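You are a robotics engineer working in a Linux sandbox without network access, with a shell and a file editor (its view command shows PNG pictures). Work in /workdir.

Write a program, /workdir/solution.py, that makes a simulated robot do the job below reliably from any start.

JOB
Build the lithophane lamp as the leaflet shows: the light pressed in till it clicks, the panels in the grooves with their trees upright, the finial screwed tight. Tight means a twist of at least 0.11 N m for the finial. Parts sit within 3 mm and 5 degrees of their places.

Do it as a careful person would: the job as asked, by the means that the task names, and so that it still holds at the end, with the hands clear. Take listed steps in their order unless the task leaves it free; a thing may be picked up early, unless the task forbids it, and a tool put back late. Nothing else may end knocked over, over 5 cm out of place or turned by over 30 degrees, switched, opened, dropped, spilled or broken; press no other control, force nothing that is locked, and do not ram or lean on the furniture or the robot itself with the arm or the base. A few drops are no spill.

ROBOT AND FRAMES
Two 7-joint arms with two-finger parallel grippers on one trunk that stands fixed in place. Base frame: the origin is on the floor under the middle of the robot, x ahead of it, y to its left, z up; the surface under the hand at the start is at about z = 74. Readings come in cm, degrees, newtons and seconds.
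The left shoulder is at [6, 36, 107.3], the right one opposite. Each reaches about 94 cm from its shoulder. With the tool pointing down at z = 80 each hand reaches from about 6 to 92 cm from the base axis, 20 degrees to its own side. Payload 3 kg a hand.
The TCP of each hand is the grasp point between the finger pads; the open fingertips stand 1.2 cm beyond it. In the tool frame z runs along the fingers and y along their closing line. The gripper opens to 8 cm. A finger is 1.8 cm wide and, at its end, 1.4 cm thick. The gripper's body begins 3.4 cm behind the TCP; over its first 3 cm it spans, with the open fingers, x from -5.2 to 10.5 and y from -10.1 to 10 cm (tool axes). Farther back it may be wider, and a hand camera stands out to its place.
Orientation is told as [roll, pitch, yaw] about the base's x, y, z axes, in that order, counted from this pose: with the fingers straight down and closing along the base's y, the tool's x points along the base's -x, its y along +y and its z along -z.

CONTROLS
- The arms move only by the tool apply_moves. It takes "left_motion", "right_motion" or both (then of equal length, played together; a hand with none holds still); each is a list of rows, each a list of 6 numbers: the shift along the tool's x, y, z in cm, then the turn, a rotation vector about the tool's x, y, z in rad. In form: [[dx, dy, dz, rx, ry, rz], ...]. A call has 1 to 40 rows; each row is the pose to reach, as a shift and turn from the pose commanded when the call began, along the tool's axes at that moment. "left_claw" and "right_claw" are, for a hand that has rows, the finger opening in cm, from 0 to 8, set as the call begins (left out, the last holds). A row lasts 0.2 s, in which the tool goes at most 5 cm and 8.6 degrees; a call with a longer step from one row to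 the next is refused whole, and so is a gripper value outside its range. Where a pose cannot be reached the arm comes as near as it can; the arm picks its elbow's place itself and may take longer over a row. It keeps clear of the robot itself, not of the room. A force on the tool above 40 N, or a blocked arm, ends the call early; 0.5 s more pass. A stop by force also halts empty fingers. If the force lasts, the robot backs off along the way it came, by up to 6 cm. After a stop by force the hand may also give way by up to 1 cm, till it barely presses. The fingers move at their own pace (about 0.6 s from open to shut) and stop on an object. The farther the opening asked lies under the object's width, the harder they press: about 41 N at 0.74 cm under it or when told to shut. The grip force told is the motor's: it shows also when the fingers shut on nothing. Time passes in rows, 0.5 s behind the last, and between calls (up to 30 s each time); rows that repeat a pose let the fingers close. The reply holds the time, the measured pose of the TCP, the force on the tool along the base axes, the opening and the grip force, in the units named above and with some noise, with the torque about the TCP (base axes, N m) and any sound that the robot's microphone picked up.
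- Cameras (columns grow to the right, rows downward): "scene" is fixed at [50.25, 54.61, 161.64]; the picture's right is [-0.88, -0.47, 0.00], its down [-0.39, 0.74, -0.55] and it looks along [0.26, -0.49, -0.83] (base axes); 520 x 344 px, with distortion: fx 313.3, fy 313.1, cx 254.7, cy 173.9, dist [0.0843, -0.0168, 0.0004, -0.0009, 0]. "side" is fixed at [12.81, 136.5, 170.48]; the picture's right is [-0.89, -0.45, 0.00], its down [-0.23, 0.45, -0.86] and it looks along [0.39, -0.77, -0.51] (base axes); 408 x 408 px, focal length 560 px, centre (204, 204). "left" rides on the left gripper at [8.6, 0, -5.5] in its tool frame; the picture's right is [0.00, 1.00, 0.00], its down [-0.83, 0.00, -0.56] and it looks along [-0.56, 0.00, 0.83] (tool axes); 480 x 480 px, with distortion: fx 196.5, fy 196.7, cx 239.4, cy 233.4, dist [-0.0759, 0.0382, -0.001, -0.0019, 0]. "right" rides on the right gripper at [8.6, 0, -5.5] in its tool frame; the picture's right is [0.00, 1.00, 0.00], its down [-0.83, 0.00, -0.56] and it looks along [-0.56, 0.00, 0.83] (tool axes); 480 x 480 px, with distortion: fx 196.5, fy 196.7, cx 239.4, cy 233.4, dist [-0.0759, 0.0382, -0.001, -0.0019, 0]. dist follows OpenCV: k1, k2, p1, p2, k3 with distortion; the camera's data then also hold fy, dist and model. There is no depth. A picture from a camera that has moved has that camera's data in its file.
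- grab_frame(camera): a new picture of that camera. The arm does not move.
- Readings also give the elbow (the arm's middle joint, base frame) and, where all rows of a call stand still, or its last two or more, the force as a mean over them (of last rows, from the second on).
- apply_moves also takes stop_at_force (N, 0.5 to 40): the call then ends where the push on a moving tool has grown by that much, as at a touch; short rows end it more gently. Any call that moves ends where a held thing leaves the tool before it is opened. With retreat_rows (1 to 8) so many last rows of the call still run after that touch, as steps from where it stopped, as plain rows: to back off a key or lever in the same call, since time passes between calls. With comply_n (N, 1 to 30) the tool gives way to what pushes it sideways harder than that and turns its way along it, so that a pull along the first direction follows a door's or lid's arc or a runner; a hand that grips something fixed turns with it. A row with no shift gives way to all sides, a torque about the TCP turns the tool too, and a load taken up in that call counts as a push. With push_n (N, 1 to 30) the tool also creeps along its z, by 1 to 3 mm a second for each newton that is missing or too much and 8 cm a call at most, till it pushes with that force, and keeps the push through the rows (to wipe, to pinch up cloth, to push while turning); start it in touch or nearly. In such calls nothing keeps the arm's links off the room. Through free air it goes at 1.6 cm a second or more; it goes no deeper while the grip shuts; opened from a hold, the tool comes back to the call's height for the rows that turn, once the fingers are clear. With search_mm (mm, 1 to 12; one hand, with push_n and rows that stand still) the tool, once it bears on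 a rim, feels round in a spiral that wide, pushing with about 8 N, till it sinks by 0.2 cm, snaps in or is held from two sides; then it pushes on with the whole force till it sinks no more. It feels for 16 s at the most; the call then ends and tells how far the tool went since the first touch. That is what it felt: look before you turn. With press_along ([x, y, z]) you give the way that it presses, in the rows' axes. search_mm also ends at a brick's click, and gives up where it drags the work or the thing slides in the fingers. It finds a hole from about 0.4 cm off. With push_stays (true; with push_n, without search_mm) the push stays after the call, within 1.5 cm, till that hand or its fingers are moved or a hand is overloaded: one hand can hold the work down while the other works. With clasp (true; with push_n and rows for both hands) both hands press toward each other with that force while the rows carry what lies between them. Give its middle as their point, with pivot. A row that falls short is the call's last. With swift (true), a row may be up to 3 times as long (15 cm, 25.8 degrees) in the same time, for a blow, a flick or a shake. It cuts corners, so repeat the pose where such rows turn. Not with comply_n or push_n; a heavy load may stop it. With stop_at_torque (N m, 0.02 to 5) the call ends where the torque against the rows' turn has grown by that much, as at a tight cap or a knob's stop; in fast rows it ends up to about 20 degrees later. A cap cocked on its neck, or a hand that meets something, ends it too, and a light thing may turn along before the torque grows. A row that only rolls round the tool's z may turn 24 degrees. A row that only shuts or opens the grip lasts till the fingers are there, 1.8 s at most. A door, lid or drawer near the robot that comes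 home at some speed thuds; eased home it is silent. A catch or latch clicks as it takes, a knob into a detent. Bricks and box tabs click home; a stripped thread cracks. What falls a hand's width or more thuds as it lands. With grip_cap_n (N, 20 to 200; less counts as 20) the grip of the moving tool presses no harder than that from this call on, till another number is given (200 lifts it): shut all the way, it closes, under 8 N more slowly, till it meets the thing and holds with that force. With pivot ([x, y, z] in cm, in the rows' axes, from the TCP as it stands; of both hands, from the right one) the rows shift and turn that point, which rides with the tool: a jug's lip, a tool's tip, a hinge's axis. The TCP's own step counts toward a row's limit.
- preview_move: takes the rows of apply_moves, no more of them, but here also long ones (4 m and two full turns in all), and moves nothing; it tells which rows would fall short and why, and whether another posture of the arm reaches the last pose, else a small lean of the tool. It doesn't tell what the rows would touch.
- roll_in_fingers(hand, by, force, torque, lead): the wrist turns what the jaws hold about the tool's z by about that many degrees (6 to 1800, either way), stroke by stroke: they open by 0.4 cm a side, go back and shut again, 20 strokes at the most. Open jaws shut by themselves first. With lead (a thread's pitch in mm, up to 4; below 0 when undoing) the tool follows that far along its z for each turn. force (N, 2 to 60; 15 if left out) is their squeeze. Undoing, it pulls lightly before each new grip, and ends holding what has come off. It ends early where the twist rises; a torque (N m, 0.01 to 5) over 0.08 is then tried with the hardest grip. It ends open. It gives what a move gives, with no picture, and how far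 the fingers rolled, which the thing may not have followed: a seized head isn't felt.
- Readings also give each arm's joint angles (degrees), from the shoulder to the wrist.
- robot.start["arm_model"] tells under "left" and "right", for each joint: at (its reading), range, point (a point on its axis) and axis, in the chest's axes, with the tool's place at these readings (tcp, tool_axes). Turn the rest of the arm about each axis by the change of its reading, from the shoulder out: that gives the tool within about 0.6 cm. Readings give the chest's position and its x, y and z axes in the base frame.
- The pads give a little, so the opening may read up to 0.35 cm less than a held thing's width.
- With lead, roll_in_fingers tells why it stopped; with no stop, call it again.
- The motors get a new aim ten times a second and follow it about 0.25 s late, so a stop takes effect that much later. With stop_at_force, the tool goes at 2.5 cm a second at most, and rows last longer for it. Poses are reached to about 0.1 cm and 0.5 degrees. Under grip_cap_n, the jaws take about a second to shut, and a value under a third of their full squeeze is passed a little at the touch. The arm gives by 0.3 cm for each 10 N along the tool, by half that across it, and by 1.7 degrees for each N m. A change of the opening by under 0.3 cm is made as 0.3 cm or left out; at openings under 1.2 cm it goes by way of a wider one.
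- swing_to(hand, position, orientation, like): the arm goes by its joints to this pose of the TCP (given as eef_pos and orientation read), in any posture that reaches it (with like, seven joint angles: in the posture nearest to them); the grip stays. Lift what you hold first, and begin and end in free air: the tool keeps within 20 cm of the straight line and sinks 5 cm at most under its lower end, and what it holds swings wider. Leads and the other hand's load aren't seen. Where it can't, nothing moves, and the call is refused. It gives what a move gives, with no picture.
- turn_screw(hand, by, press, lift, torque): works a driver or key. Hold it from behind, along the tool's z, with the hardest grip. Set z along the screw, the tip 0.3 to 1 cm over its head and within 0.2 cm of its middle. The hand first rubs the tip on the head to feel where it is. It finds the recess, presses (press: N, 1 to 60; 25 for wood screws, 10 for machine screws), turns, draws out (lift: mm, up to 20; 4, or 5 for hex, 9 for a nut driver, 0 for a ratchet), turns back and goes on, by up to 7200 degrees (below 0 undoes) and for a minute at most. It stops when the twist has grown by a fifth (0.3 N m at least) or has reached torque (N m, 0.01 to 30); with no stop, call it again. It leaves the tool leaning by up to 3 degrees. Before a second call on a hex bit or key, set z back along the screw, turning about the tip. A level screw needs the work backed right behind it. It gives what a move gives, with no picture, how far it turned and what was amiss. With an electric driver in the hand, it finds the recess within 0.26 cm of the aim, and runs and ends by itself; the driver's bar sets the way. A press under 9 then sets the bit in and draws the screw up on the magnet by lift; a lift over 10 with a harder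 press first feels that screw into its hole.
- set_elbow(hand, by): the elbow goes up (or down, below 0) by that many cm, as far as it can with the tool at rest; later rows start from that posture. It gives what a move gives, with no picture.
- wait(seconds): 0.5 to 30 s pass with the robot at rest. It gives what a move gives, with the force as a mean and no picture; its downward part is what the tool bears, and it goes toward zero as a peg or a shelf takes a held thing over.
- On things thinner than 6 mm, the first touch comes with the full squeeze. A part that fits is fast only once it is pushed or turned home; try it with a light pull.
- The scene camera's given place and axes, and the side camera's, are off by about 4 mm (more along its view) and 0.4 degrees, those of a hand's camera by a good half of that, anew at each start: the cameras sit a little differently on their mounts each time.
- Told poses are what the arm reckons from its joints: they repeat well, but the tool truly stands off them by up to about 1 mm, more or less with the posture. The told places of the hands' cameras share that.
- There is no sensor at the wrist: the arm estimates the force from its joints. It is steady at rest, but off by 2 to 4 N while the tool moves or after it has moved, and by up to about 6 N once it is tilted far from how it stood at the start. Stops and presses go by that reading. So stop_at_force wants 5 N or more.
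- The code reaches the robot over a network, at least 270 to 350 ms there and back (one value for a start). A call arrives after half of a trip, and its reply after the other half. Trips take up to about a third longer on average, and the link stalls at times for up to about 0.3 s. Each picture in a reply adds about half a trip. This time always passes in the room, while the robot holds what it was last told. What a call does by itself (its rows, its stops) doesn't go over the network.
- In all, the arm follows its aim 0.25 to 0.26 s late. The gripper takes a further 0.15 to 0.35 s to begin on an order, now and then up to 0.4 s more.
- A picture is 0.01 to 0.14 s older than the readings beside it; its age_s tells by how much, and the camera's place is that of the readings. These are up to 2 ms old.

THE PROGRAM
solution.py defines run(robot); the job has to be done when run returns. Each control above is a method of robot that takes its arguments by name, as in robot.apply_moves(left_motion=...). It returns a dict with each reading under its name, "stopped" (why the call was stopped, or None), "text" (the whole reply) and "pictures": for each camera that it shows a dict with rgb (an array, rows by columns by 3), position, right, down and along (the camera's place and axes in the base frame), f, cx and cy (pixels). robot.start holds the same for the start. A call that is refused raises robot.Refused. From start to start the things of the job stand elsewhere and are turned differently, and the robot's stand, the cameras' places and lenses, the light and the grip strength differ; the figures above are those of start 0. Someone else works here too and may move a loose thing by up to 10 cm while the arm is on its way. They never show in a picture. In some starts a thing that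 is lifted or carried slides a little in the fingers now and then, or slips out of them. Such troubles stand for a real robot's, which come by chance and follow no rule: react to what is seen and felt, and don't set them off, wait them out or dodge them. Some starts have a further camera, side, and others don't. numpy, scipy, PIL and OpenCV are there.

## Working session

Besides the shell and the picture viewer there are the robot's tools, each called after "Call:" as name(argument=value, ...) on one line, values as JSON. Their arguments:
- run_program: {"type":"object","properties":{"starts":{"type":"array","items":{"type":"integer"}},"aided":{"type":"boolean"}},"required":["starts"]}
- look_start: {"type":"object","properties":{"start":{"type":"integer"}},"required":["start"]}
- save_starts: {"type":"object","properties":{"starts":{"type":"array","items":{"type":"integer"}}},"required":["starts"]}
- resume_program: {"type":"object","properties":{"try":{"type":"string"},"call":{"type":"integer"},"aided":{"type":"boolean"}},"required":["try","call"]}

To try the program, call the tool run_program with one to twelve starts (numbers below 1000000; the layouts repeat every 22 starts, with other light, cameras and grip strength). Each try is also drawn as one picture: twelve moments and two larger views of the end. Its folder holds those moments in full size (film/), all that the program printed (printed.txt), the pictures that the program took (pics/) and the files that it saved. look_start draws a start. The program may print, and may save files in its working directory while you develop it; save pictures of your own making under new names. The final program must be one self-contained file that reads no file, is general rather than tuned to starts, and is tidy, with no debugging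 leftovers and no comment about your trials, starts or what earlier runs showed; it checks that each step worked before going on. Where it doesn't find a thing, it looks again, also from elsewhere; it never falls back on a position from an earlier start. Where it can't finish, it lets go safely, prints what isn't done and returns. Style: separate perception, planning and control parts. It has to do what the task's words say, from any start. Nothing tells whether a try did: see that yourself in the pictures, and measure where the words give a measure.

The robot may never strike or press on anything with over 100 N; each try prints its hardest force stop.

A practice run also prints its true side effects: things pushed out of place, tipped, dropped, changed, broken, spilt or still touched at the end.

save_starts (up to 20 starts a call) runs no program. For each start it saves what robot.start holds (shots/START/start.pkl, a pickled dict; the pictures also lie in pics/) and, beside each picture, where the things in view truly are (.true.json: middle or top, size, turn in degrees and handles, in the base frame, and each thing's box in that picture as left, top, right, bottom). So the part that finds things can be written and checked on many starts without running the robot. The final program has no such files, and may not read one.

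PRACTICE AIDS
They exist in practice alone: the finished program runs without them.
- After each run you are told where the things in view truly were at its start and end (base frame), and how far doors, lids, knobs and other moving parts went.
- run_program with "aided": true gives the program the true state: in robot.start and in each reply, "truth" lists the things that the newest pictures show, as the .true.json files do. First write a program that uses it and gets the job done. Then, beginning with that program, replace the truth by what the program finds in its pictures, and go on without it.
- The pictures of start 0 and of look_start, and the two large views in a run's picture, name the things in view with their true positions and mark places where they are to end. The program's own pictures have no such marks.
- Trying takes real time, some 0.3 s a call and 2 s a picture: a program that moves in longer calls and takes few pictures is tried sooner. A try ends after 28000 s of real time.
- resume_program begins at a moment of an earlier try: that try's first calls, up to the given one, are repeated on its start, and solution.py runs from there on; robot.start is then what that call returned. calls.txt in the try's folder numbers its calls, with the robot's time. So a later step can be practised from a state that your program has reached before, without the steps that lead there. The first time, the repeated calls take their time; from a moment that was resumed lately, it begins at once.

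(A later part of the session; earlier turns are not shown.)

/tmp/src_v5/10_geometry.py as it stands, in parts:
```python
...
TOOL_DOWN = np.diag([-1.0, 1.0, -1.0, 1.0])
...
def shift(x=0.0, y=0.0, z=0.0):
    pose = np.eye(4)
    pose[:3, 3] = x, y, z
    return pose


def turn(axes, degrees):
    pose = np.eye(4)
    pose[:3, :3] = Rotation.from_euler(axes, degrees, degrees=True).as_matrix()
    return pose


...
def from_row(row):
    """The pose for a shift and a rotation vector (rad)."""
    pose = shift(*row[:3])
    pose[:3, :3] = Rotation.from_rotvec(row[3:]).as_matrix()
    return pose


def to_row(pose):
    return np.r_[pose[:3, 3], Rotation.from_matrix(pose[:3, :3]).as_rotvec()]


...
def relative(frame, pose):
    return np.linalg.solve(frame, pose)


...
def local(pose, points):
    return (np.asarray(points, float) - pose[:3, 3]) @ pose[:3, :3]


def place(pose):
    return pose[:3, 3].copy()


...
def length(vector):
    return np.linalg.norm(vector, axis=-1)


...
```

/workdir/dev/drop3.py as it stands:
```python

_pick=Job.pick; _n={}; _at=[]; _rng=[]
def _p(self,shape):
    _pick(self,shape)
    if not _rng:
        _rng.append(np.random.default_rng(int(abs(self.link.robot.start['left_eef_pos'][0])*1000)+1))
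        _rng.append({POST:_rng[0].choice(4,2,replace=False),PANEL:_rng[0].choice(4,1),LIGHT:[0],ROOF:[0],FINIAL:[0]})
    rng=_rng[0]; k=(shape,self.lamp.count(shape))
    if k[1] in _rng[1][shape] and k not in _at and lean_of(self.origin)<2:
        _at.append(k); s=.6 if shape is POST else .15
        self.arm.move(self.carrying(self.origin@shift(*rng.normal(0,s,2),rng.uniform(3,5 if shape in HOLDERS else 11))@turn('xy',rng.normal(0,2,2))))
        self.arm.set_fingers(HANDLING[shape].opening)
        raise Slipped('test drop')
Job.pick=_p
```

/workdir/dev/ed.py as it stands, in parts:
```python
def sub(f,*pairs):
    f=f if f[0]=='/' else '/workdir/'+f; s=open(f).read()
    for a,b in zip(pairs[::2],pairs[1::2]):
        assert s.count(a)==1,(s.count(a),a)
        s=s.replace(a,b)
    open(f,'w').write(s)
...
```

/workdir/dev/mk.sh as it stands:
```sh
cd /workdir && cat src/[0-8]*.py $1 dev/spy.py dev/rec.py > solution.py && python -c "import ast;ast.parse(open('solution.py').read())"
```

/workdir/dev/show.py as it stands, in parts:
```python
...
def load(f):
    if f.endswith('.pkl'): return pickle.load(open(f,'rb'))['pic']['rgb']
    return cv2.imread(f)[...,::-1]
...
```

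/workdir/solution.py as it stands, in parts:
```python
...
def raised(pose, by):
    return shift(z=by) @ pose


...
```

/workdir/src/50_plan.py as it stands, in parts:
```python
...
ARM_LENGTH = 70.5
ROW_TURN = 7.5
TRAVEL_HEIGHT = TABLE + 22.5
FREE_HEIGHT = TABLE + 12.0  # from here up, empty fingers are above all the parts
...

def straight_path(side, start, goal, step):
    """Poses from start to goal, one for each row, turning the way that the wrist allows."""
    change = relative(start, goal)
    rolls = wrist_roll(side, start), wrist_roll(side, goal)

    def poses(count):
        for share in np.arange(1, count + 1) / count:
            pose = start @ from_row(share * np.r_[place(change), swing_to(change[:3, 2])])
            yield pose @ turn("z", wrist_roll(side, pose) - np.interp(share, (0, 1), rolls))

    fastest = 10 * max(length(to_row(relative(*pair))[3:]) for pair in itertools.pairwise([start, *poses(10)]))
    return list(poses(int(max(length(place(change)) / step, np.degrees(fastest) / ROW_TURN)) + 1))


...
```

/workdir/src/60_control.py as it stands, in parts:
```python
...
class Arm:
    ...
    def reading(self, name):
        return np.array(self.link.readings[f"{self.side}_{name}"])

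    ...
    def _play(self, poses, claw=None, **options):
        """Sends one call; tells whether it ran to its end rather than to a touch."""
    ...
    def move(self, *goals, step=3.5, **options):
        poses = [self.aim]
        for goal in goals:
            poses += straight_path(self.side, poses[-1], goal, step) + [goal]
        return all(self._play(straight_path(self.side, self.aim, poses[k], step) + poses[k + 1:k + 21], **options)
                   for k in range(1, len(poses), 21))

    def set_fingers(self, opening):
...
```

```bash
cd /workdir && cat dev/res.py dev/rec.py; sed -n 250,256p runs/046_start47/calls.txt | cut -c1-150; python - <<'E'
import pickle,glob,numpy as np
for d in sorted(glob.glob('/workdir/runs/04[3-6]_*')):
    try: log=pickle.load(open(d+'/log.pkl','rb'))
    except Exception as e: print(d,e); continue
    for i,(n,k,o) in enumerate(log):
        for h in ('left','right'):
            if n=='apply_moves' and isinstance(o,dict) and k.get(h+'_claw')==0 and 1.4<o[h+'_finger_gap']<2.1 and o[h+'_eef_pos'][2]<80:
                nx=[(j,log[j][2][h+'_finger_gap']) for j in range(i+1,min(i+6,len(log))) if isinstance(log[j][2],dict) and h+'_finger_gap' in log[j][2]]
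                print(d[-15:],i,h,o[h+'_eef_pos'],o[h+'_orientation'],o[h+'_finger_force'],[g for _,g in nx])
log=pickle.load(open('/workdir/runs/046_start47/log.pkl','rb'))
for i in (253,254): print(log[i][2]['time_s'],log[i][2]['right_joint angles'])
log=pickle.load(open('/workdir/runs/046_start43/log.pkl','rb'))
for i in (375,376): print(log[i][2]['time_s'],log[i][2]['right_joint angles'])
E
```

```text
# usage: res.py rundir [extra.py]  -> builds a solution.py that takes its state from the truth at a resumed moment
import sys,subprocess
_a=sys.argv; sys.argv=sys.argv[:1]
exec(open('/workdir/dev/sweeps.py').read()); sys.argv=_a
d=sys.argv[1]
if os.path.exists(d+'/mounts.pkl'): M=pickle.load(open(d+'/mounts.pkl','rb'))
else:
    fs=sorted(f for f in glob.glob(d+'/pics/*.png') if not os.path.basename(f).startswith('000')); k=next(i for i,f in enumerate(fs) if i>6 and 'right' in f)
    V=picviews(d,[*range(13),*range(k,k+7)]); M={'right':Mount(colour_cast(V[:3])),'left':Mount(colour_cast(V[3:6]))}
    for i,v in enumerate(V): v.mount=M['left' if 3<=i<13 else 'right']
    L=Lamp(); L.parts=search(V[3:6],BASE,TABLE,(65,-8),(93,30),[],1); assert L.track(V[6:13],1,(),M['left'])
    L.parts=[Part(BASE,upright(WORK_SPOT))]; L.parts.append(Part(LIGHT,L.seat_of(LIGHT,(0,0)))); assert L.track(V[13:],1,(),M['right'])
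    pickle.dump(M,open(d+'/mounts.pkl','wb'))
s='''
_M=%r
_init=Job.__init__
def _tp(truth):
    o=[]
    for t in truth:
        sh={'lamp base':BASE,'puck light':LIGHT,'grooved post':POST,'picture panel':PANEL,'lamp roof':ROOF,'finial':FINIAL}.get(t['name'])
        if sh:
            p=Part(sh,upright((*t['centre'][:2],t['foot_top_z'][0]),t['yaw']+90*(sh is PANEL))); p.support=.3; p.t=t; o.append(p)
    return o
def _i(self,robot):
    _init(self,robot)
    for h,a in self.arms.items(): a.mount.pose=from_row(_M[h]); a.mount.known=True
    T=robot.grab_frame(camera='scene')['truth']; P=_tp(T)
    b=[upright((*t['centre'][:2],BOARD),t['yaw']) for t in T if t['name']=='lamp panel board'][0]
    H=[Part(HOLDERS[POST],b@shift(x,y)) for x in (2.05,10.0) for y in (-4.15,4.2)]
    self.bench.holders=[h for h in H if all(length(p.point()-h.point())>1 for p in P)]
    P.sort(key=lambda p:[BASE,*HANDLING].index(p.shape))
    self.lamp.parts=P[:1]; self.lamp.parts=[p for p in P if self.lamp.covers(p.point())]
    if not self.lamp.count(LIGHT) and self.lamp.count(POST): self.lamp.parts.insert(1,Part(LIGHT,self.lamp.seat_of(LIGHT,(0,0))))
    self.bench.loose=[p for p in P if p not in self.lamp.parts and p.t['tilt']<2]
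    self.bench.lost=[Part(p.shape,at_height(p.pose,BOARD)) for p in P if p not in self.lamp.parts and p.t['tilt']>=2]
    self.link.latched=self.lamp.base.point()[0]<62
    self.arm=min(self.arms.values(),key=lambda a:-length(place(a.pose)-(50,MIDDLE+35*OUTWARD[a.side],102)))
Job.__init__=_i
'''%{h:to_row(m.pose).tolist() for h,m in M.items()}
if len(sys.argv)>2: s+=open(sys.argv[2]).read()
open('/tmp/extra.py','w').write(s)
subprocess.run('sh /workdir/dev/mk.sh /tmp/extra.py',shell=True)

# ---- development wrapper: records every call ----
import pickle as _pk, traceback as _tb
_run = run
class _Rec:
    def __init__(s, r): s.r=r; s.start=r.start; s.Refused=r.Refused; s.log=[('start',{},{k:v for k,v in r.start.items() if k not in('pictures',)})]
    def __getattr__(s, n):
        def f(**k):
            try: o=getattr(s.r,n)(**k)
            except s.Refused as e: s.log.append((n,k,str(e))); print('REFUSED',n,str(e)[:200]); raise
            s.log.append((n,k,o)); return o
        return f
def run(robot):
    global REC
    REC=_Rec(robot)
    try: _run(REC)
    except Exception: print(_tb.format_exc()[-700:])
    finally: _pk.dump(REC.log,open('log.pkl','wb'))
250 669.4 s apply_moves
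251 671.9 s apply_moves
252 673.5 s apply_moves
253 676.4 s apply_moves
254 680.1 s apply_moves
255 682.5 s apply_moves
256 687.3 s apply_moves
043_start352012 18 right [75.84, -18.22, 77.19] [16.0, 0.8, -5.1] 28.9 [1.81, 1.81, 1.81, 1.81, 3.4]
043_start352012 32 right [50.59, -23.0, 75.54] [0.0, -0.5, 28.9] 28.6 [1.74, 1.74, 1.74, 1.74, 3.44]
043_start352012 46 right [50.56, -22.89, 75.42] [-0.1, -0.4, 30.1] 28.7 [1.74, 1.74, 1.74, 1.74, 3.44]
043_start352012 60 right [50.57, -22.96, 75.51] [0.1, -0.4, 29.9] 28.7 [1.74, 1.74, 1.74, 1.74, 3.44]
043_start352012 74 right [50.53, -23.04, 75.55] [0.1, -0.4, 29.7] 29.4 [1.74, 1.74, 1.74, 1.74, 3.44]
043_start352012 88 right [50.6, -22.95, 75.61] [-0.1, -0.3, 30.4] 29.1 [1.74, 1.74, 1.74, 1.74, 3.44]
043_start352012 102 right [50.57, -22.98, 75.54] [-0.1, -0.1, 29.6] 29.1 [1.74, 1.74, 1.74, 1.74, 3.44]
043_start352012 116 right [50.58, -23.04, 75.56] [0.1, 0.0, 30.1] 29.1 [1.74, 1.74, 1.74, 1.74, 3.44]
044_start352012 17 right [77.73, -18.56, 77.47] [16.1, -9.5, -7.6] 29.7 [1.75, 1.75, 1.75, 1.75, 3.44]
044_start352012 31 right [57.96, -21.1, 75.97] [-0.3, 37.4, -0.5] 28.8 [1.75, 1.75, 1.75, 1.75, 1.75]
045_start374014 168 right [62.68, -24.68, 75.88] [-0.2, 4.5, 14.2] 24.9 [1.76, 1.76, 1.76, 1.76, 3.34]
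045_start374014 185 right [50.84, -23.08, 76.27] [-0.2, -27.4, 33.2] 24.9 [1.73, 1.73, 1.73, 1.73, 1.73]
045_start374014 231 right [77.22, -25.83, 76.32] [0.1, 10.2, -75.9] 25.1 [1.76, 1.76, 1.76, 1.76, 1.76]
045_start374014 315 right [50.76, -22.35, 76.14] [0.1, -27.5, 28.8] 24.8 [1.76, 1.76, 1.76, 1.76, 1.76]
uns/045_start41 206 right [78.4, -16.86, 79.06] [14.9, -18.6, 0.0] 29.9 [1.75, 1.73, 1.73, 1.73, 3.43]
uns/045_start41 232 right [58.07, -21.11, 76.05] [0.0, 38.8, 0.0] 29.9 [1.75, 1.75, 1.75, 1.75, 1.75]
uns/045_start43 160 right [72.1, -28.97, 77.49] [0.0, 22.0, -97.8] 25.4 [1.69, 0.0, 3.4, 3.4, 8.0]
uns/045_start43 222 right [80.96, -31.54, 76.65] [-0.1, 27.1, 85.4] 24.8 [1.76, 1.76, 1.76, 1.76, 3.35]
uns/045_start43 248 right [77.2, -28.54, 76.51] [0.1, 19.8, 56.3] 24.9 [1.75, 1.75, 1.75, 1.75, 1.75]
uns/045_start43 264 right [52.14, -17.59, 77.67] [-0.1, 35.1, 120.0] 25.0 [1.75, 1.75, 1.75, 1.75]
uns/045_start43 312 right [50.38, -22.54, 76.34] [0.1, -28.2, 29.1] 25.4 [0.0, 3.4, 3.4, 7.96]
uns/045_start43 352 right [49.89, -22.31, 76.05] [0.2, -27.3, 27.9] 25.2 [1.75, 1.75, 1.74, 1.74, 1.74]
uns/046_start43 312 right [64.84, -30.76, 76.36] [-16.3, -12.8, 11.7] 25.1 [1.78, 7.96, 7.96]
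uns/046_start43 349 right [67.34, -23.87, 76.18] [0.0, -0.1, -54.2] 25.0 [1.75, 1.75, 1.75, 1.75, 1.75]
uns/046_start43 373 right [50.72, -35.84, 75.92] [-0.2, 42.3, -150.6] 25.6 [1.77, 1.77, 0.0, 3.4, 7.96]
uns/046_start43 401 right [52.6, -17.54, 75.65] [0.0, -0.1, 18.8] 25.1 [1.74, 1.74, 1.74, 1.74, 3.44]
uns/046_start45 345 right [73.29, -26.98, 76.67] [-0.2, 32.0, 89.5] 29.3 [1.75, 1.75, 1.75, 1.75]
uns/046_start47 206 right [80.44, -17.37, 79.02] [15.2, -13.1, 4.3] 40.9 [1.74, 1.72, 1.72, 1.72, 3.42]
uns/046_start47 228 right [50.21, -23.27, 75.56] [0.1, 0.1, 30.1] 41.4 [1.72, 1.72, 1.72, 1.72, 3.42]
uns/046_start47 251 right [50.84, -36.0, 75.91] [0.0, 41.9, -149.6] 41.3 [1.73, 1.73, 0.0, 3.4, 7.96]
uns/046_start47 288 right [67.69, -27.06, 75.56] [0.1, 0.0, 50.4] 40.7 [1.72, 1.72, 1.72, 1.72, 3.42]
uns/046_start47 310 right [57.97, -34.0, 75.93] [0.1, 37.4, 0.2] 40.9 [1.73, 1.73, 1.73, 1.73, 1.73]
uns/046_start49 174 right [77.35, -23.16, 77.02] [0.1, -0.1, -1.3] 40.4 [1.68, 1.68, 1.68, 1.68, 3.36]
uns/046_start49 196 right [57.93, -33.87, 75.98] [-0.1, 37.7, 0.0] 40.7 [1.71, 1.71, 1.71, 1.71, 1.71]
676.4 [27.3, -13.3, -24.2, 154.7, 91.4, 13.2, 64.5]
680.1 [32.5, -5.0, -18.3, 146.8, 78.9, 22.6, 0.7]
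1011.0 [115.9, 30.4, -115.8, 156.4, 102.2, 42.7, 69.8]
1015.1 [118.5, 32.1, -105.1, 149.5, 96.1, 52.9, -14.7]
```

```bash
cd /workdir && python - <<'E'
import pickle
log=pickle.load(open('/workdir/runs/046_start47/log.pkl','rb'))
rows=log[254][1]['right_motion']
s=open('src/10_geometry.py').read()+'''
ROWS=%r
def run(robot):
    def pose(o): return shift(*o['right_eef_pos'])@turn('xyz',o['right_orientation'])@TOOL_DOWN
    def show(tag):
        o=robot.grab_frame(camera='scene'); T=pose(o)
        P=[t for t in o['truth'] if t['name']=='grooved post']
        if P:
            t=min(P,key=lambda t:length(np.array(t['centre'])-place(T)))
            print(tag,o['time_s'],o['right_orientation'],o['right_finger_gap'],local(T,t['centre']).round(2),t['tilt'])
    show('start')
    robot.wait(seconds=5); show('waited')
    last=np.eye(4)
    for k in range(0,21,3):
        P=[from_row(np.array(r)) for r in ROWS[k:k+3]]
        o=robot.apply_moves(right_motion=[to_row(relative(last,p)).tolist() for p in P]); last=P[-1]
        show(k+3)
        if o['stopped']: print(o['stopped']); break
'''%rows
open('solution.py','w').write(s)
E
```

```text
(no output)
```

Call:
resume_program(try="046_start47", call=253, aided=true)

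```text
start 47: the program crashed; ended at 677 s after 1 calls; force stops 0; side effects: lamp post0 is still touched; picture: runs/047_start47/film.png
truly, at the start (base frame, cm): lamp base middle [79.1, 9.2, 75.2], turned -92.0 degrees; grooved post middle [76.0, -17.3, 79.6], turned -86.0 degrees; picture panel middle [72.9, -7.0, 78.6], turned -86.0 degrees; grooved post middle [84.4, -16.7, 79.6], turned -86.0 degrees; picture panel middle [77.3, -6.7, 78.6], turned -86.0 degrees; grooved post middle [76.6, -25.3, 79.6], turned -86.0 degrees; picture panel middle [81.6, -6.4, 78.6], turned -86.0 degrees; grooved post middle [85.0, -24.7, 79.6], turned -86.0 degrees; picture panel middle [86.0, -6.0, 78.6], turned -86.0 degrees; lamp roof middle [81.6, 41.4, 76.9], turned -100.0 degrees; puck light middle [83.6, 25.9, 75.6], turned -100.0 degrees; finial middle [74.7, 27.4, 76.1], turned -100.0 degrees; lamp panel board middle [80.1, -15.0, 75.2], turned -86.0 degrees; lamp roof board middle [80.6, 35.5, 74.3], turned -100.0 degrees; orange t-shirt middle [81.1, -47.2, 77.6], its own corners (two of the hem, then the upper outer ends) [[81.6, -55.1, 74.5], [80.7, -47.9, 74.5], [90.9, -42.2, 74.5], [73.4, -52.6, 74.5]], the middle of its top edge [83.4, -38.8, 74.9], 21% lying open
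truly, at the end (base frame, cm): lamp base middle [56.0, 4.0, 75.2], turned -90.0 degrees; grooved post middle [54.2, -34.0, 95.4], turned -59.0 degrees; picture panel middle [72.8, -7.0, 78.6], turned -86.0 degrees; grooved post middle [85.6, -16.7, 79.7], turned -86.0 degrees; picture panel middle [77.2, -6.7, 78.6], turned -86.0 degrees; grooved post middle [60.0, 8.0, 80.2], turned 0.0 degrees; picture panel middle [81.6, -6.4, 78.6], turned -86.0 degrees; grooved post middle [51.9, 8.0, 80.2], turned 0.0 degrees; picture panel middle [86.0, -6.1, 78.6], turned -86.0 degrees; lamp roof middle [81.6, 41.4, 76.9], turned -100.0 degrees; puck light middle [56.0, 4.0, 76.2], turned -134.0 degrees; finial middle [74.7, 27.4, 76.1], turned -100.0 degrees; orange t-shirt middle [81.1, -47.2, 77.6], its own corners (two of the hem, then the upper outer ends) [[81.6, -55.1, 74.5], [80.7, -47.9, 74.5], [90.9, -42.2, 74.5], [73.4, -52.6, 74.5]], the middle of its top edge [83.4, -38.8, 74.9], 21% lying open; laundry bin middle [82.0, -47.5, 78.2], turned 0.0 degrees; lamp roof board middle [80.6, 35.5, 74.3], turned -100.0 degrees; lamp panel board middle [80.0, -15.0, 75.2], turned -86.0 degrees
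Traceback (most recent call last):
  File "solution.py", line 122, in run
    show('start')
    ~~~~^^^^^^^^^
  File "solution.py", line 117, in show
    o=robot.grab_frame(camera='scene'); T=pose(o)
                                          ~~~~^^^
  File "solution.py", line 115, in pose
    def pose(o): return shift(*o['right_eef_pos'])@turn('xyz',o['right_orientation'])@TOOL_DOWN
                               ~^^^^^^^^^^^^^^^^^
KeyError: 'right_eef_pos'
```

```bash
cd /workdir && python - <<'E'
s=open('solution.py').read()
s=s.replace("def show(tag):\n        o=robot.grab_frame(camera='scene'); T=pose(o)","def show(tag,o):\n        o={**o,**robot.grab_frame(camera='scene')}; T=pose(o)")
s=s.replace("show('start')","show('start',robot.start)").replace("robot.wait(seconds=5); show('waited')","show('waited',robot.wait(seconds=5))").replace("show(k+3)","show(k+3,o)")
open('solution.py','w').write(s)
E
tail -18 solution.py | cut -c1-160
```

```text
ROWS=[[0.00223, 0.0, -0.00248, -0.0, 0.0, 0.0], [0.00223, 0.0, -0.00248, -0.0, 0.0, -0.0], [0.54568, -0.73008, 0.48491, 0.02037, -0.0039, -0.12834], [1.08913, -
def run(robot):
    def pose(o): return shift(*o['right_eef_pos'])@turn('xyz',o['right_orientation'])@TOOL_DOWN
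    def show(tag,o):
        o={**o,**robot.grab_frame(camera='scene')}; T=pose(o)
        P=[t for t in o['truth'] if t['name']=='grooved post']
        if P:
            t=min(P,key=lambda t:length(np.array(t['centre'])-place(T)))
            print(tag,o['time_s'],o['right_orientation'],o['right_finger_gap'],local(T,t['centre']).round(2),t['tilt'])
    show('start',robot.start)
    show('waited',robot.wait(seconds=5))
    last=np.eye(4)
    for k in range(0,21,3):
        P=[from_row(np.array(r)) for r in ROWS[k:k+3]]
        o=robot.apply_moves(right_motion=[to_row(relative(last,p)).tolist() for p in P]); last=P[-1]
        show(k+3,o)
        if o['stopped']: print(o['stopped']); break
```

Call:
resume_program(try="046_start47", call=253, aided=true)

```text
start 47: the program ran to its end; ended at 697 s after 17 calls; force stops 0; side effects: lamp post0 is still touched; picture: runs/048_start47/film.png
truly, at the start (base frame, cm): lamp base middle [79.1, 9.2, 75.2], turned -92.0 degrees; grooved post middle [76.0, -17.3, 79.6], turned -86.0 degrees; picture panel middle [72.9, -7.0, 78.6], turned -86.0 degrees; grooved post middle [84.4, -16.7, 79.6], turned -86.0 degrees; picture panel middle [77.3, -6.7, 78.6], turned -86.0 degrees; grooved post middle [76.6, -25.3, 79.6], turned -86.0 degrees; picture panel middle [81.6, -6.4, 78.6], turned -86.0 degrees; grooved post middle [85.0, -24.7, 79.6], turned -86.0 degrees; picture panel middle [86.0, -6.0, 78.6], turned -86.0 degrees; lamp roof middle [81.6, 41.4, 76.9], turned -100.0 degrees; puck light middle [83.6, 25.9, 75.6], turned -100.0 degrees; finial middle [74.7, 27.4, 76.1], turned -100.0 degrees; lamp panel board middle [80.1, -15.0, 75.2], turned -86.0 degrees; lamp roof board middle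 [80.6, 35.5, 74.3], turned -100.0 degrees; orange t-shirt middle [81.1, -47.2, 77.6], its own corners (two of the hem, then the upper outer ends) [[81.6, -55.1, 74.5], [80.7, -47.9, 74.5], [90.9, -42.2, 74.5], [73.4, -52.6, 74.5]], the middle of its top edge [83.4, -38.8, 74.9], 21% lying open
truly, at the end (base frame, cm): lamp base middle [56.0, 4.0, 75.2], turned -90.0 degrees; grooved post middle [54.6, -14.5, 93.6], turned 81.0 degrees; picture panel middle [72.8, -7.0, 78.6], turned -86.0 degrees; grooved post middle [85.6, -16.7, 79.7], turned -86.0 degrees; picture panel middle [77.2, -6.7, 78.6], turned -86.0 degrees; grooved post middle [60.0, 8.0, 80.2], turned 0.0 degrees; picture panel middle [81.6, -6.4, 78.6], turned -86.0 degrees; grooved post middle [51.9, 8.0, 80.2], turned 0.0 degrees; picture panel middle [86.0, -6.1, 78.6], turned -86.0 degrees; lamp roof middle [81.6, 41.4, 76.9], turned -100.0 degrees; puck light middle [56.0, 4.0, 76.2], turned -134.0 degrees; finial middle [74.7, 27.4, 76.1], turned -100.0 degrees; lamp panel board middle [80.0, -15.0, 75.2], turned -86.0 degrees; lamp roof board middle [80.6, 35.5, 74.3], turned -100.0 degrees; orange t-shirt middle [81.1, -47.2, 77.6], its own corners (two of the hem, then the upper outer ends) [[81.6, -55.1, 74.5], [80.7, -47.9, 74.5], [90.9, -42.2, 74.5], [73.4, -52.6, 74.5]], the middle of its top edge [83.4, -38.8, 74.9], 21% lying open; laundry bin middle [82.0, -47.5, 78.2], turned 0.0 degrees
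start 676.4 [0.1, 41.9, -149.5] 1.73 [2.2  0.04 3.45] 90
waited 682.7 [0.1, 41.9, -149.5] 1.73 [2.21 0.04 3.44] 90
3 684.7 [5.7, 41.4, -139.6] 1.73 [2.21 0.09 3.4 ] 90
6 686.6 [19.1, 36.9, -112.5] 1.73 [2.14 0.03 3.29] 93
9 688.5 [29.2, 29.5, -88.9] 1.73 [ 2.16 -0.03  3.41] 98
12 690.4 [35.5, 20.6, -68.5] 1.73 [2.15 0.04 3.37] 105
15 692.3 [39.0, 11.5, -50.1] 1.73 [ 2.15 -0.04  3.31] 112
18 694.4 [40.9, 1.6, -32.8] 1.73 [ 2.14 -0.03  3.31] 119
21 696.4 [40.4, -8.0, -16.2] 1.73 [ 2.16 -0.13  3.34] 128
```

```bash
cd /workdir && python - <<'E'
s=open('solution.py').read()
i=s.index("    last=np.eye(4)")
s=s[:i]+'''    P=[from_row(np.array(r)) for r in ROWS]
    for k in range(6):
        Q=P if k%2==0 else [relative(P[-1],p) for p in P[::-1]]
        o=robot.apply_moves(right_motion=[to_row(p).tolist() for p in Q])
        show(k,o)
        if o['stopped']: print(o['stopped']); break
'''
open('solution.py','w').write(s)
E
```

```text
(no output)
```

Call:
resume_program(try="046_start47", call=253, aided=true)

```text
start 47: the program ran to its end; ended at 716 s after 15 calls; force stops 0; side effects: none; picture: runs/049_start47/film.png
truly, at the start (base frame, cm): lamp base middle [79.1, 9.2, 75.2], turned -92.0 degrees; grooved post middle [76.0, -17.3, 79.6], turned -86.0 degrees; picture panel middle [72.9, -7.0, 78.6], turned -86.0 degrees; grooved post middle [84.4, -16.7, 79.6], turned -86.0 degrees; picture panel middle [77.3, -6.7, 78.6], turned -86.0 degrees; grooved post middle [76.6, -25.3, 79.6], turned -86.0 degrees; picture panel middle [81.6, -6.4, 78.6], turned -86.0 degrees; grooved post middle [85.0, -24.7, 79.6], turned -86.0 degrees; picture panel middle [86.0, -6.0, 78.6], turned -86.0 degrees; lamp roof middle [81.6, 41.4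, 76.9], turned -100.0 degrees; puck light middle [83.6, 25.9, 75.6], turned -100.0 degrees; finial middle [74.7, 27.4, 76.1], turned -100.0 degrees; lamp panel board middle [80.1, -15.0, 75.2], turned -86.0 degrees; lamp roof board middle [80.6, 35.5, 74.3], turned -100.0 degrees; orange t-shirt middle [81.1, -47.2, 77.6], its own corners (two of the hem, then the upper outer ends) [[81.6, -55.1, 74.5], [80.7, -47.9, 74.5], [90.9, -42.2, 74.5], [73.4, -52.6, 74.5]], the middle of its top edge [83.4, -38.8, 74.9], 21% lying open
truly, at the end (base frame, cm): lamp base middle [56.0, 4.0, 75.2], turned -90.0 degrees; grooved post middle [53.9, -33.8, 74.9], turned 93.0 degrees; picture panel middle [72.8, -7.0, 78.6], turned -86.0 degrees; grooved post middle [85.6, -16.7, 79.7], turned -86.0 degrees; picture panel middle [77.2, -6.7, 78.6], turned -86.0 degrees; grooved post middle [60.0, 8.0, 80.2], turned 0.0 degrees; picture panel middle [81.6, -6.4, 78.6], turned -86.0 degrees; grooved post middle [51.9, 8.0, 80.2], turned 0.0 degrees; picture panel middle [86.0, -6.1, 78.6], turned -86.0 degrees; lamp roof middle [81.6, 41.4, 76.9], turned -100.0 degrees; puck light middle [56.0, 4.0, 76.2], turned -134.0 degrees; finial middle [74.7, 27.4, 76.1], turned -100.0 degrees; orange t-shirt middle [81.1, -47.2, 77.6], its own corners (two of the hem, then the upper outer ends) [[81.6, -55.1, 74.5], [80.7, -47.9, 74.5], [90.9, -42.2, 74.5], [73.4, -52.6, 74.5]], the middle of its top edge [83.4, -38.8, 74.9], 21% lying open; laundry bin middle [82.0, -47.5, 78.2], turned 0.0 degrees; lamp roof board middle [80.6, 35.5, 74.3], turned -100.0 degrees; lamp panel board middle [80.0, -15.0, 75.2], turned -86.0 degrees
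start 676.4 [0.1, 41.9, -149.5] 1.73 [2.2  0.04 3.45] 90
waited 682.7 [0.1, 41.9, -149.5] 1.73 [2.21 0.04 3.44] 90
0 688.3 [40.6, -7.8, -16.4] 1.73 [ 2.07 -0.14  3.37] 128
1 693.8 [0.3, 42.0, -149.2] 1.73 [2.22 0.11 3.36] 90
2 699.3 [40.9, -8.0, -16.4] 1.73 [ 2.09 -0.11  3.37] 128
3 705.0 [-0.1, 42.0, -149.6] 1.73 [2.14 0.08 3.36] 90
4 710.5 [40.7, -8.0, -16.4] 1.73 [ 2.23 -0.05  3.28] 128
5 715.7 [-0.1, 42.1, -149.8] 0.0 [-11.69  -0.28  18.58] 90
stopped in row 21 (right hand): the held thing left the tool; the commanded pose is now the measured one
```

```bash
cd /workdir && python - <<'E'
s=open('solution.py').read()
s=s.replace("    show('start',robot.start)\n","""    T=pose(robot.start); G=raised(T,-0.25)
    o=robot.apply_moves(right_motion=[to_row(relative(T,raised(T,-z))).tolist() for z in (.06,.12,.19,.25,.25)]); print(o['right_eef_pos'],o['right_force'])
    o=robot.apply_moves(right_motion=[[0]*6]*6,right_claw=0); print(o['right_eef_pos'],o['right_force'])
    o=robot.apply_moves(right_motion=[to_row(relative(G,raised(G,z))).tolist() for z in np.linspace(1,20.8,14)])
    show('start',o)
""").replace("range(6):","range(24):").replace("        show(k,o)\n","        if k%4==3 or o['stopped']: show(k,o)\n")
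open('solution.py','w').write(s)
E
```

```text
(no output)
```

Call:
resume_program(try="046_start47", call=250, aided=true)

```text
start 47: the program ran to its end; ended at 689 s after 8 calls; force stops 0; side effects: none; picture: runs/050_start47/film.png
truly, at the start (base frame, cm): lamp base middle [79.1, 9.2, 75.2], turned -92.0 degrees; grooved post middle [76.0, -17.3, 79.6], turned -86.0 degrees; picture panel middle [72.9, -7.0, 78.6], turned -86.0 degrees; grooved post middle [84.4, -16.7, 79.6], turned -86.0 degrees; picture panel middle [77.3, -6.7, 78.6], turned -86.0 degrees; grooved post middle [76.6, -25.3, 79.6], turned -86.0 degrees; picture panel middle [81.6, -6.4, 78.6], turned -86.0 degrees; grooved post middle [85.0, -24.7, 79.6], turned -86.0 degrees; picture panel middle [86.0, -6.0, 78.6], turned -86.0 degrees; lamp roof middle [81.6, 41.4, 76.9], turned -100.0 degrees; puck light middle [83.6, 25.9, 75.6], turned -100.0 degrees; finial middle [74.7, 27.4, 76.1], turned -100.0 degrees; lamp panel board middle [80.1, -15.0, 75.2], turned -86.0 degrees; lamp roof board middle [80.6, 35.5, 74.3], turned -100.0 degrees; orange t-shirt middle [81.1, -47.2, 77.6], its own corners (two of the hem, then the upper outer ends) [[81.6, -55.1, 74.5], [80.7, -47.9, 74.5], [90.9, -42.2, 74.5], [73.4, -52.6, 74.5]], the middle of its top edge [83.4, -38.8, 74.9], 21% lying open
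truly, at the end (base frame, cm): lamp base middle [56.0, 4.0, 75.2], turned -90.0 degrees; grooved post middle [69.9, -20.0, 75.2], turned 4.0 degrees; picture panel middle [72.8, -7.0, 78.6], turned -86.0 degrees; grooved post middle [85.6, -16.7, 79.7], turned -86.0 degrees; picture panel middle [77.2, -6.7, 78.6], turned -86.0 degrees; grooved post middle [60.0, 8.0, 80.2], turned 0.0 degrees; picture panel middle [81.6, -6.4, 78.6], turned -86.0 degrees; grooved post middle [51.9, 8.0, 80.2], turned 0.0 degrees; picture panel middle [86.0, -6.1, 78.6], turned -86.0 degrees; lamp roof middle [81.6, 41.4, 76.9], turned -100.0 degrees; puck light middle [56.0, 4.0, 76.2], turned -134.0 degrees; finial middle [74.7, 27.4, 76.1], turned -100.0 degrees; lamp panel board middle [80.0, -15.0, 75.2], turned -86.0 degrees; orange t-shirt middle [81.1, -47.2, 77.6], its own corners (two of the hem, then the upper outer ends) [[81.6, -55.1, 74.5], [80.7, -47.9, 74.5], [90.9, -42.2, 74.5], [73.4, -52.6, 74.5]], the middle of its top edge [83.4, -38.8, 74.9], 21% lying open; lamp roof board middle [80.6, 35.5, 74.3], turned -100.0 degrees; laundry bin middle [82.0, -47.5, 78.2], turned 0.0 degrees
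[50.88, -35.99, 75.68] [0.1, 1.5, 0.9]
[50.88, -35.99, 75.68] [0.0, 1.5, 1.0]
start 677.4 [0.1, 41.9, -149.4] 1.79 [2.3  0.05 3.18] 90
waited 683.7 [0.1, 41.9, -149.5] 1.79 [2.31 0.05 3.17] 90
0 687.9 [37.9, 14.0, -55.4] 0.0 [-10.84   0.33  24.59] 90
stopped in row 15 (right hand): the held thing left the tool; the commanded pose is now the measured one
```

```bash
cd /workdir && python - <<'E'
s=open('solution.py').read()
s=s.replace("G=raised(T,-0.25)","G=T").replace("for z in (.06,.12,.19,.25,.25)","for z in (0,0,0,0,0)")
s=s.replace("P=[from_row(np.array(r)) for r in ROWS]\n","R=np.array(ROWS[1:]); P=[from_row(np.array([np.interp(t,range(20),c) for c in R.T])) for t in np.linspace(0,19,40)]\n").replace("range(24):","range(16):")
open('solution.py','w').write(s)
E
```

```text
(no output)
```

Call:
resume_program(try="046_start47", call=250, aided=true)

```text
start 47: the program ran to its end; ended at 828 s after 26 calls; force stops 0; side effects: lamp post0 is still touched; picture: runs/051_start47/film.png
truly, at the start (base frame, cm): lamp base middle [79.1, 9.2, 75.2], turned -92.0 degrees; grooved post middle [76.0, -17.3, 79.6], turned -86.0 degrees; picture panel middle [72.9, -7.0, 78.6], turned -86.0 degrees; grooved post middle [84.4, -16.7, 79.6], turned -86.0 degrees; picture panel middle [77.3, -6.7, 78.6], turned -86.0 degrees; grooved post middle [76.6, -25.3, 79.6], turned -86.0 degrees; picture panel middle [81.6, -6.4, 78.6], turned -86.0 degrees; grooved post middle [85.0, -24.7, 79.6], turned -86.0 degrees; picture panel middle [86.0, -6.0, 78.6], turned -86.0 degrees; lamp roof middle [81.6, 41.4, 76.9], turned -100.0 degrees; puck light middle [83.6, 25.9, 75.6], turned -100.0 degrees; finial middle [74.7, 27.4, 76.1], turned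 -100.0 degrees; lamp panel board middle [80.1, -15.0, 75.2], turned -86.0 degrees; lamp roof board middle [80.6, 35.5, 74.3], turned -100.0 degrees; orange t-shirt middle [81.1, -47.2, 77.6], its own corners (two of the hem, then the upper outer ends) [[81.6, -55.1, 74.5], [80.7, -47.9, 74.5], [90.9, -42.2, 74.5], [73.4, -52.6, 74.5]], the middle of its top edge [83.4, -38.8, 74.9], 21% lying open
truly, at the end (base frame, cm): lamp base middle [56.0, 4.0, 75.2], turned -90.0 degrees; grooved post middle [54.2, -34.1, 95.4], turned -60.0 degrees; picture panel middle [72.8, -7.0, 78.6], turned -86.0 degrees; grooved post middle [85.6, -16.7, 79.7], turned -86.0 degrees; picture panel middle [77.2, -6.7, 78.6], turned -86.0 degrees; grooved post middle [60.0, 8.0, 80.2], turned 0.0 degrees; picture panel middle [81.6, -6.4, 78.6], turned -86.0 degrees; grooved post middle [51.9, 8.0, 80.2], turned 0.0 degrees; picture panel middle [86.0, -6.1, 78.6], turned -86.0 degrees; lamp roof middle [81.6, 41.4, 76.9], turned -100.0 degrees; puck light middle [56.0, 4.0, 76.2], turned -134.0 degrees; finial middle [74.7, 27.4, 76.1], turned -100.0 degrees; orange t-shirt middle [81.1, -47.2, 77.6], its own corners (two of the hem, then the upper outer ends) [[81.6, -55.1, 74.5], [80.7, -47.9, 74.5], [90.9, -42.2, 74.5], [73.4, -52.6, 74.5]], the middle of its top edge [83.4, -38.8, 74.9], 21% lying open; laundry bin middle [82.0, -47.5, 78.2], turned 0.0 degrees; lamp roof board middle [80.6, 35.5, 74.3], turned -100.0 degrees; lamp panel board middle [80.0, -15.0, 75.2], turned -86.0 degrees
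[50.85, -36.02, 75.93] [-0.6, 1.4, 0.6]
[50.85, -36.02, 75.93] [-0.6, 1.4, 0.6]
start 677.5 [0.1, 41.9, -149.5] 1.73 [ 2.23 -0.01  3.35] 90
waited 683.9 [0.1, 41.9, -149.5] 1.73 [2.23 0.   3.35] 90
3 719.7 [-0.2, 42.0, -150.0] 1.73 [2.22 0.03 3.42] 90
7 755.6 [0.5, 42.0, -149.5] 1.73 [2.26 0.04 3.38] 90
11 791.4 [0.2, 42.2, -149.3] 1.73 [1.99 0.11 3.57] 94
15 827.2 [0.5, 41.9, -149.1] 1.73 [1.99 0.1  3.59] 94
```

```bash
cd /workdir && python - <<'E'
exec(open('dev/ed.py').read())
sub('src/50_plan.py','ROW_TURN = 7.5\n','','def straight_path(side, start, goal, step):','def straight_path(side, start, goal, step, row_turn):','/ ROW_TURN))','/ row_turn))')
sub('src/60_control.py','''        poses = [self.aim]
        for goal in goals:
            poses += straight_path(self.side, poses[-1], goal, step) + [goal]
        return all(self._play(straight_path(self.side, self.aim, poses[k], step) + poses[k + 1:k + 21], **options)
                   for k in range(1, len(poses), 21))
''','''        """Goes straight from goal to goal, turning slowly while it grips; tells whether it came through."""
        row_turn = 3.5 if self.reading("finger_force") > 10 else 7.5
        path = functools.partial(straight_path, self.side, step=step, row_turn=row_turn)
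        poses = [self.aim]
        for goal in goals:
            poses += path(poses[-1], goal) + [goal]
        return all(self._play(path(self.aim, poses[k]) + poses[k + 1:k + 21], **options)
                   for k in range(1, len(poses), 21))
''')
E
grep -n "ROW_TURN\|straight_path" src/*.py dev/*.py | head; sh dev/mk.sh dev/drop3.py
```

```text
src/50_plan.py:60:def straight_path(side, start, goal, step, row_turn):
src/60_control.py:86:        path = functools.partial(straight_path, self.side, step=step, row_turn=row_turn)
```

Call:
run_program(starts=[43,45,47], aided=true)

```text
start 43: the program ran to its end; ended at 2970 s after 1271 calls; force stops 0; side effects: none; picture: runs/052_start43/film.png
truly, at the start (base frame, cm): lamp base middle [81.0, 9.5, 75.2], turned -89.0 degrees; grooved post middle [73.9, -17.2, 79.6], turned -96.0 degrees; picture panel middle [72.6, -6.5, 78.6], turned -96.0 degrees; grooved post middle [82.3, -18.0, 79.6], turned -96.0 degrees; picture panel middle [77.0, -6.9, 78.6], turned -96.0 degrees; grooved post middle [73.1, -25.1, 79.6], turned -96.0 degrees; picture panel middle [81.4, -7.4, 78.6], turned -96.0 degrees; grooved post middle [81.5, -26.0, 79.6], turned -96.0 degrees; picture panel middle [85.7, -7.8, 78.6], turned -96.0 degrees; lamp roof middle [76.8, 41.8, 76.9], turned -80.0 degrees; puck light middle [83.8, 27.8, 75.6], turned -80.0 degrees; finial middle [74.9, 26.3, 76.1], turned -80.0 degrees; lamp roof board middle [77.8, 35.9, 74.3], turned -80.0 degrees; lamp panel board middle [78.3, -15.6, 75.2], turned -96.0 degrees
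truly, at the end (base frame, cm): lamp base middle [56.0, 4.0, 75.2], turned -90.0 degrees; grooved post middle [52.0, 8.0, 80.2], turned 0.0 degrees; picture panel middle [56.0, 8.1, 80.4], turned 1.0 degrees; grooved post middle [52.0, 0.0, 80.2], turned 1.0 degrees; picture panel middle [60.0, 4.1, 80.4], turned -90.0 degrees; grooved post middle [60.0, 8.1, 80.2], turned 90.0 degrees; picture panel middle [52.0, 4.1, 80.4], turned -90.0 degrees; grooved post middle [60.0, 0.1, 80.2], turned -90.0 degrees; picture panel middle [56.1, 0.1, 80.4], turned -179.0 degrees; lamp roof middle [56.1, 4.0, 86.9], turned -90.0 degrees; puck light middle [56.0, 4.0, 76.2], turned -94.0 degrees; finial middle [73.2, 25.7, 75.9], turned -68.0 degrees; lamp roof board middle [77.9, 35.8, 74.3], turned -80.0 degrees; orange t-shirt middle [81.1, -47.4, 77.6], its own corners (two of the hem, then the upper outer ends) [[81.6, -55.3, 74.5], [80.7, -48.1, 74.5], [90.9, -42.4, 74.5], [73.4, -52.9, 74.5]], the middle of its top edge [83.3, -38.9, 74.9], 20% lying open; lamp panel board middle [78.3, -15.6, 75.2], turned -96.0 degrees; laundry bin middle [82.0, -47.7, 78.2], turned 0.0 degrees
put the light in: test drop
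put the posts in: test drop
put the posts in: the part slipped out of the fingers
put the posts in: the post has to be gripped anew
put the posts in: test drop
put the panels in: test drop
put the roof on: test drop
start the finial on its stud: test drop
start the finial on its stud: the finial is not where it was
start the finial on its stud: the finial is not where it was
start the finial on its stud: the finial is not where it was
start the finial on its stud: the finial is not where it was
start the finial on its stud: the finial is not where it was
start the finial on its stud: the finial is not where it was
start the finial on its stud: the finial is not where it was
start the finial on its stud: the fingers missed the finial
start the finial on its stud: the finial is not where it was
start the finial on its stud: the finial is not where it was
start the finial on its stud: the finial is not where it was
Not done: start the finial on its stud; screw the finial tight

start 45: the program ran to its end; ended at 342 s after 141 calls; force stops 0; side effects: none; picture: runs/052_start45/film.png
truly, at the start (base frame, cm): lamp base middle [79.8, 11.4, 75.2], turned -72.0 degrees; grooved post middle [75.0, -16.4, 79.6], turned -94.0 degrees; picture panel middle [73.3, -5.8, 78.6], turned -94.0 degrees; grooved post middle [83.4, -16.9, 79.6], turned -94.0 degrees; picture panel middle [77.7, -6.1, 78.6], turned -94.0 degrees; grooved post middle [74.5, -24.4, 79.6], turned -94.0 degrees; picture panel middle [82.1, -6.3, 78.6], turned -94.0 degrees; grooved post middle [82.9, -24.9, 79.6], turned -94.0 degrees; picture panel middle [86.5, -6.6, 78.6], turned -94.0 degrees; lamp roof middle [78.4, 42.9, 76.9], turned -84.0 degrees; puck light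 middle [84.4, 28.4, 75.6], turned -84.0 degrees; finial middle [75.5, 27.5, 76.1], turned -84.0 degrees; lamp panel board middle [79.4, -14.7, 75.2], turned -94.0 degrees; lamp roof board middle [79.0, 36.9, 74.3], turned -84.0 degrees; orange t-shirt middle [81.1, -47.2, 77.6], its own corners (two of the hem, then the upper outer ends) [[81.6, -55.1, 74.5], [80.7, -47.9, 74.5], [90.9, -42.2, 74.5], [73.4, -52.6, 74.5]], the middle of its top edge [83.4, -38.8, 74.9], 21% lying open; laundry bin middle [82.0, -47.5, 78.2], turned 0.0 degrees
truly, at the end (base frame, cm): lamp base middle [79.8, 11.4, 75.2], turned -72.0 degrees; grooved post middle [75.0, -16.4, 79.6], turned -94.0 degrees; picture panel middle [73.3, -5.8, 78.6], turned -94.0 degrees; grooved post middle [83.4, -16.9, 79.6], turned -94.0 degrees; picture panel middle [77.7, -6.1, 78.6], turned -94.0 degrees; grooved post middle [74.5, -24.4, 79.6], turned -94.0 degrees; picture panel middle [82.1, -6.3, 78.6], turned -94.0 degrees; grooved post middle [82.9, -24.9, 79.6], turned -94.0 degrees; picture panel middle [86.5, -6.6, 78.6], turned -94.0 degrees; lamp roof middle [78.4, 42.9, 76.9], turned -84.0 degrees; puck light middle [92.0, 26.5, 75.0], turned -164.0 degrees; finial middle [75.5, 27.5, 76.1], turned -84.0 degrees; lamp roof board middle [79.0, 36.9, 74.3], turned -84.0 degrees; orange t-shirt middle [81.1, -47.2, 77.6], its own corners (two of the hem, then the upper outer ends) [[81.6, -55.1, 74.5], [80.7, -47.9, 74.5], [90.9, -42.2, 74.5], [73.4, -52.6, 74.5]], the middle of its top edge [83.4, -38.8, 74.9], 21% lying open; lamp panel board middle [79.4, -14.7, 75.2], turned -94.0 degrees; laundry bin middle [82.0, -47.5, 78.2], turned 0.0 degrees
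put the light in: test drop
put the light in: no hand can get at the light
put the light in: no hand can get at the light
put the light in: no hand can get at the light
put the light in: no hand can get at the light
put the light in: no hand can get at the light
put the light in: no hand can get at the light
put the light in: no hand can get at the light
put the light in: no hand can get at the light
put the light in: no hand can get at the light
put the light in: no hand can get at the light
put the light in: no hand can get at the light
Not done: put the light in; press the light till it clicks; bring the base within reach; measure the base with the other hand; put the posts in; put the panels in; put the roof on; start the finial on its stud; screw the finial tight

start 47: the program ran to its end; ended at 1773 s after 542 calls; force stops 0; side effects: none; picture: runs/052_start47/film.png
truly, at the start (base frame, cm): lamp base middle [79.1, 9.2, 75.2], turned -92.0 degrees; grooved post middle [76.0, -17.3, 79.6], turned -86.0 degrees; picture panel middle [72.9, -7.0, 78.6], turned -86.0 degrees; grooved post middle [84.4, -16.7, 79.6], turned -86.0 degrees; picture panel middle [77.3, -6.7, 78.6], turned -86.0 degrees; grooved post middle [76.6, -25.3, 79.6], turned -86.0 degrees; picture panel middle [81.6, -6.4, 78.6], turned -86.0 degrees; grooved post middle [85.0, -24.7, 79.6], turned -86.0 degrees; picture panel middle [86.0, -6.0, 78.6], turned -86.0 degrees; lamp roof middle [81.6, 41.4, 76.9], turned -100.0 degrees; puck light middle [83.6, 25.9, 75.6], turned -100.0 degrees; finial middle [74.7, 27.4, 76.1], turned -100.0 degrees; lamp panel board middle [80.1, -15.0, 75.2], turned -86.0 degrees; lamp roof board middle [80.6, 35.5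, 74.3], turned -100.0 degrees; orange t-shirt middle [81.1, -47.2, 77.6], its own corners (two of the hem, then the upper outer ends) [[81.6, -55.1, 74.5], [80.7, -47.9, 74.5], [90.9, -42.2, 74.5], [73.4, -52.6, 74.5]], the middle of its top edge [83.4, -38.8, 74.9], 21% lying open
truly, at the end (base frame, cm): lamp base middle [56.0, 4.0, 75.2], turned -90.0 degrees; grooved post middle [60.0, 0.0, 80.2], turned 89.0 degrees; picture panel middle [72.8, -7.0, 78.6], turned -86.0 degrees; grooved post middle [95.2, -15.0, 74.9], turned -78.0 degrees; picture panel middle [77.2, -6.7, 78.6], turned -86.0 degrees; grooved post middle [60.0, 8.1, 80.2], turned 0.0 degrees; picture panel middle [81.5, -6.4, 78.6], turned -86.0 degrees; grooved post middle [51.9, 8.0, 80.2], turned 0.0 degrees; picture panel middle [85.9, -6.1, 78.6], turned -86.0 degrees; lamp roof middle [81.6, 41.4, 76.9], turned -100.0 degrees; puck light middle [56.0, 4.0, 76.2], turned -132.0 degrees; finial middle [74.7, 27.4, 76.1], turned -100.0 degrees; lamp roof board middle [80.6, 35.5, 74.3], turned -100.0 degrees; orange t-shirt middle [81.1, -47.2, 77.6], its own corners (two of the hem, then the upper outer ends) [[81.6, -55.1, 74.5], [80.7, -47.9, 74.5], [90.9, -42.2, 74.5], [73.4, -52.6, 74.5]], the middle of its top edge [83.4, -38.8, 74.9], 21% lying open; lamp panel board middle [79.9, -15.0, 75.2], turned -86.0 degrees; laundry bin middle [82.0, -47.5, 78.2], turned 0.0 degrees
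put the light in: the light is not where it was
put the light in: test drop
put the posts in: test drop
put the posts in: no hand can get there
put the posts in: no hand can get at the post
put the posts in: the post has to be gripped anew
put the posts in: the post has to be gripped anew
put the posts in: the part slipped out of the fingers
put the posts in: the part slipped out of the fingers
put the posts in: the part slipped out of the fingers
put the posts in: the part slipped out of the fingers
put the posts in: test drop
put the posts in: no hand can get at the post
put the posts in: no hand can get at the post
put the posts in: no hand can get at the post
put the posts in: no hand can get at the post
put the posts in: no hand can get at the post
put the posts in: no hand can get at the post
put the posts in: no hand can get at the post
put the posts in: no hand can get at the post
put the posts in: no hand can get at the post
put the posts in: no hand can get at the post
put the posts in: no hand can get at the post
Not done: put the posts in; put the panels in; put the roof on; start the finial on its stud; screw the finial tight
```

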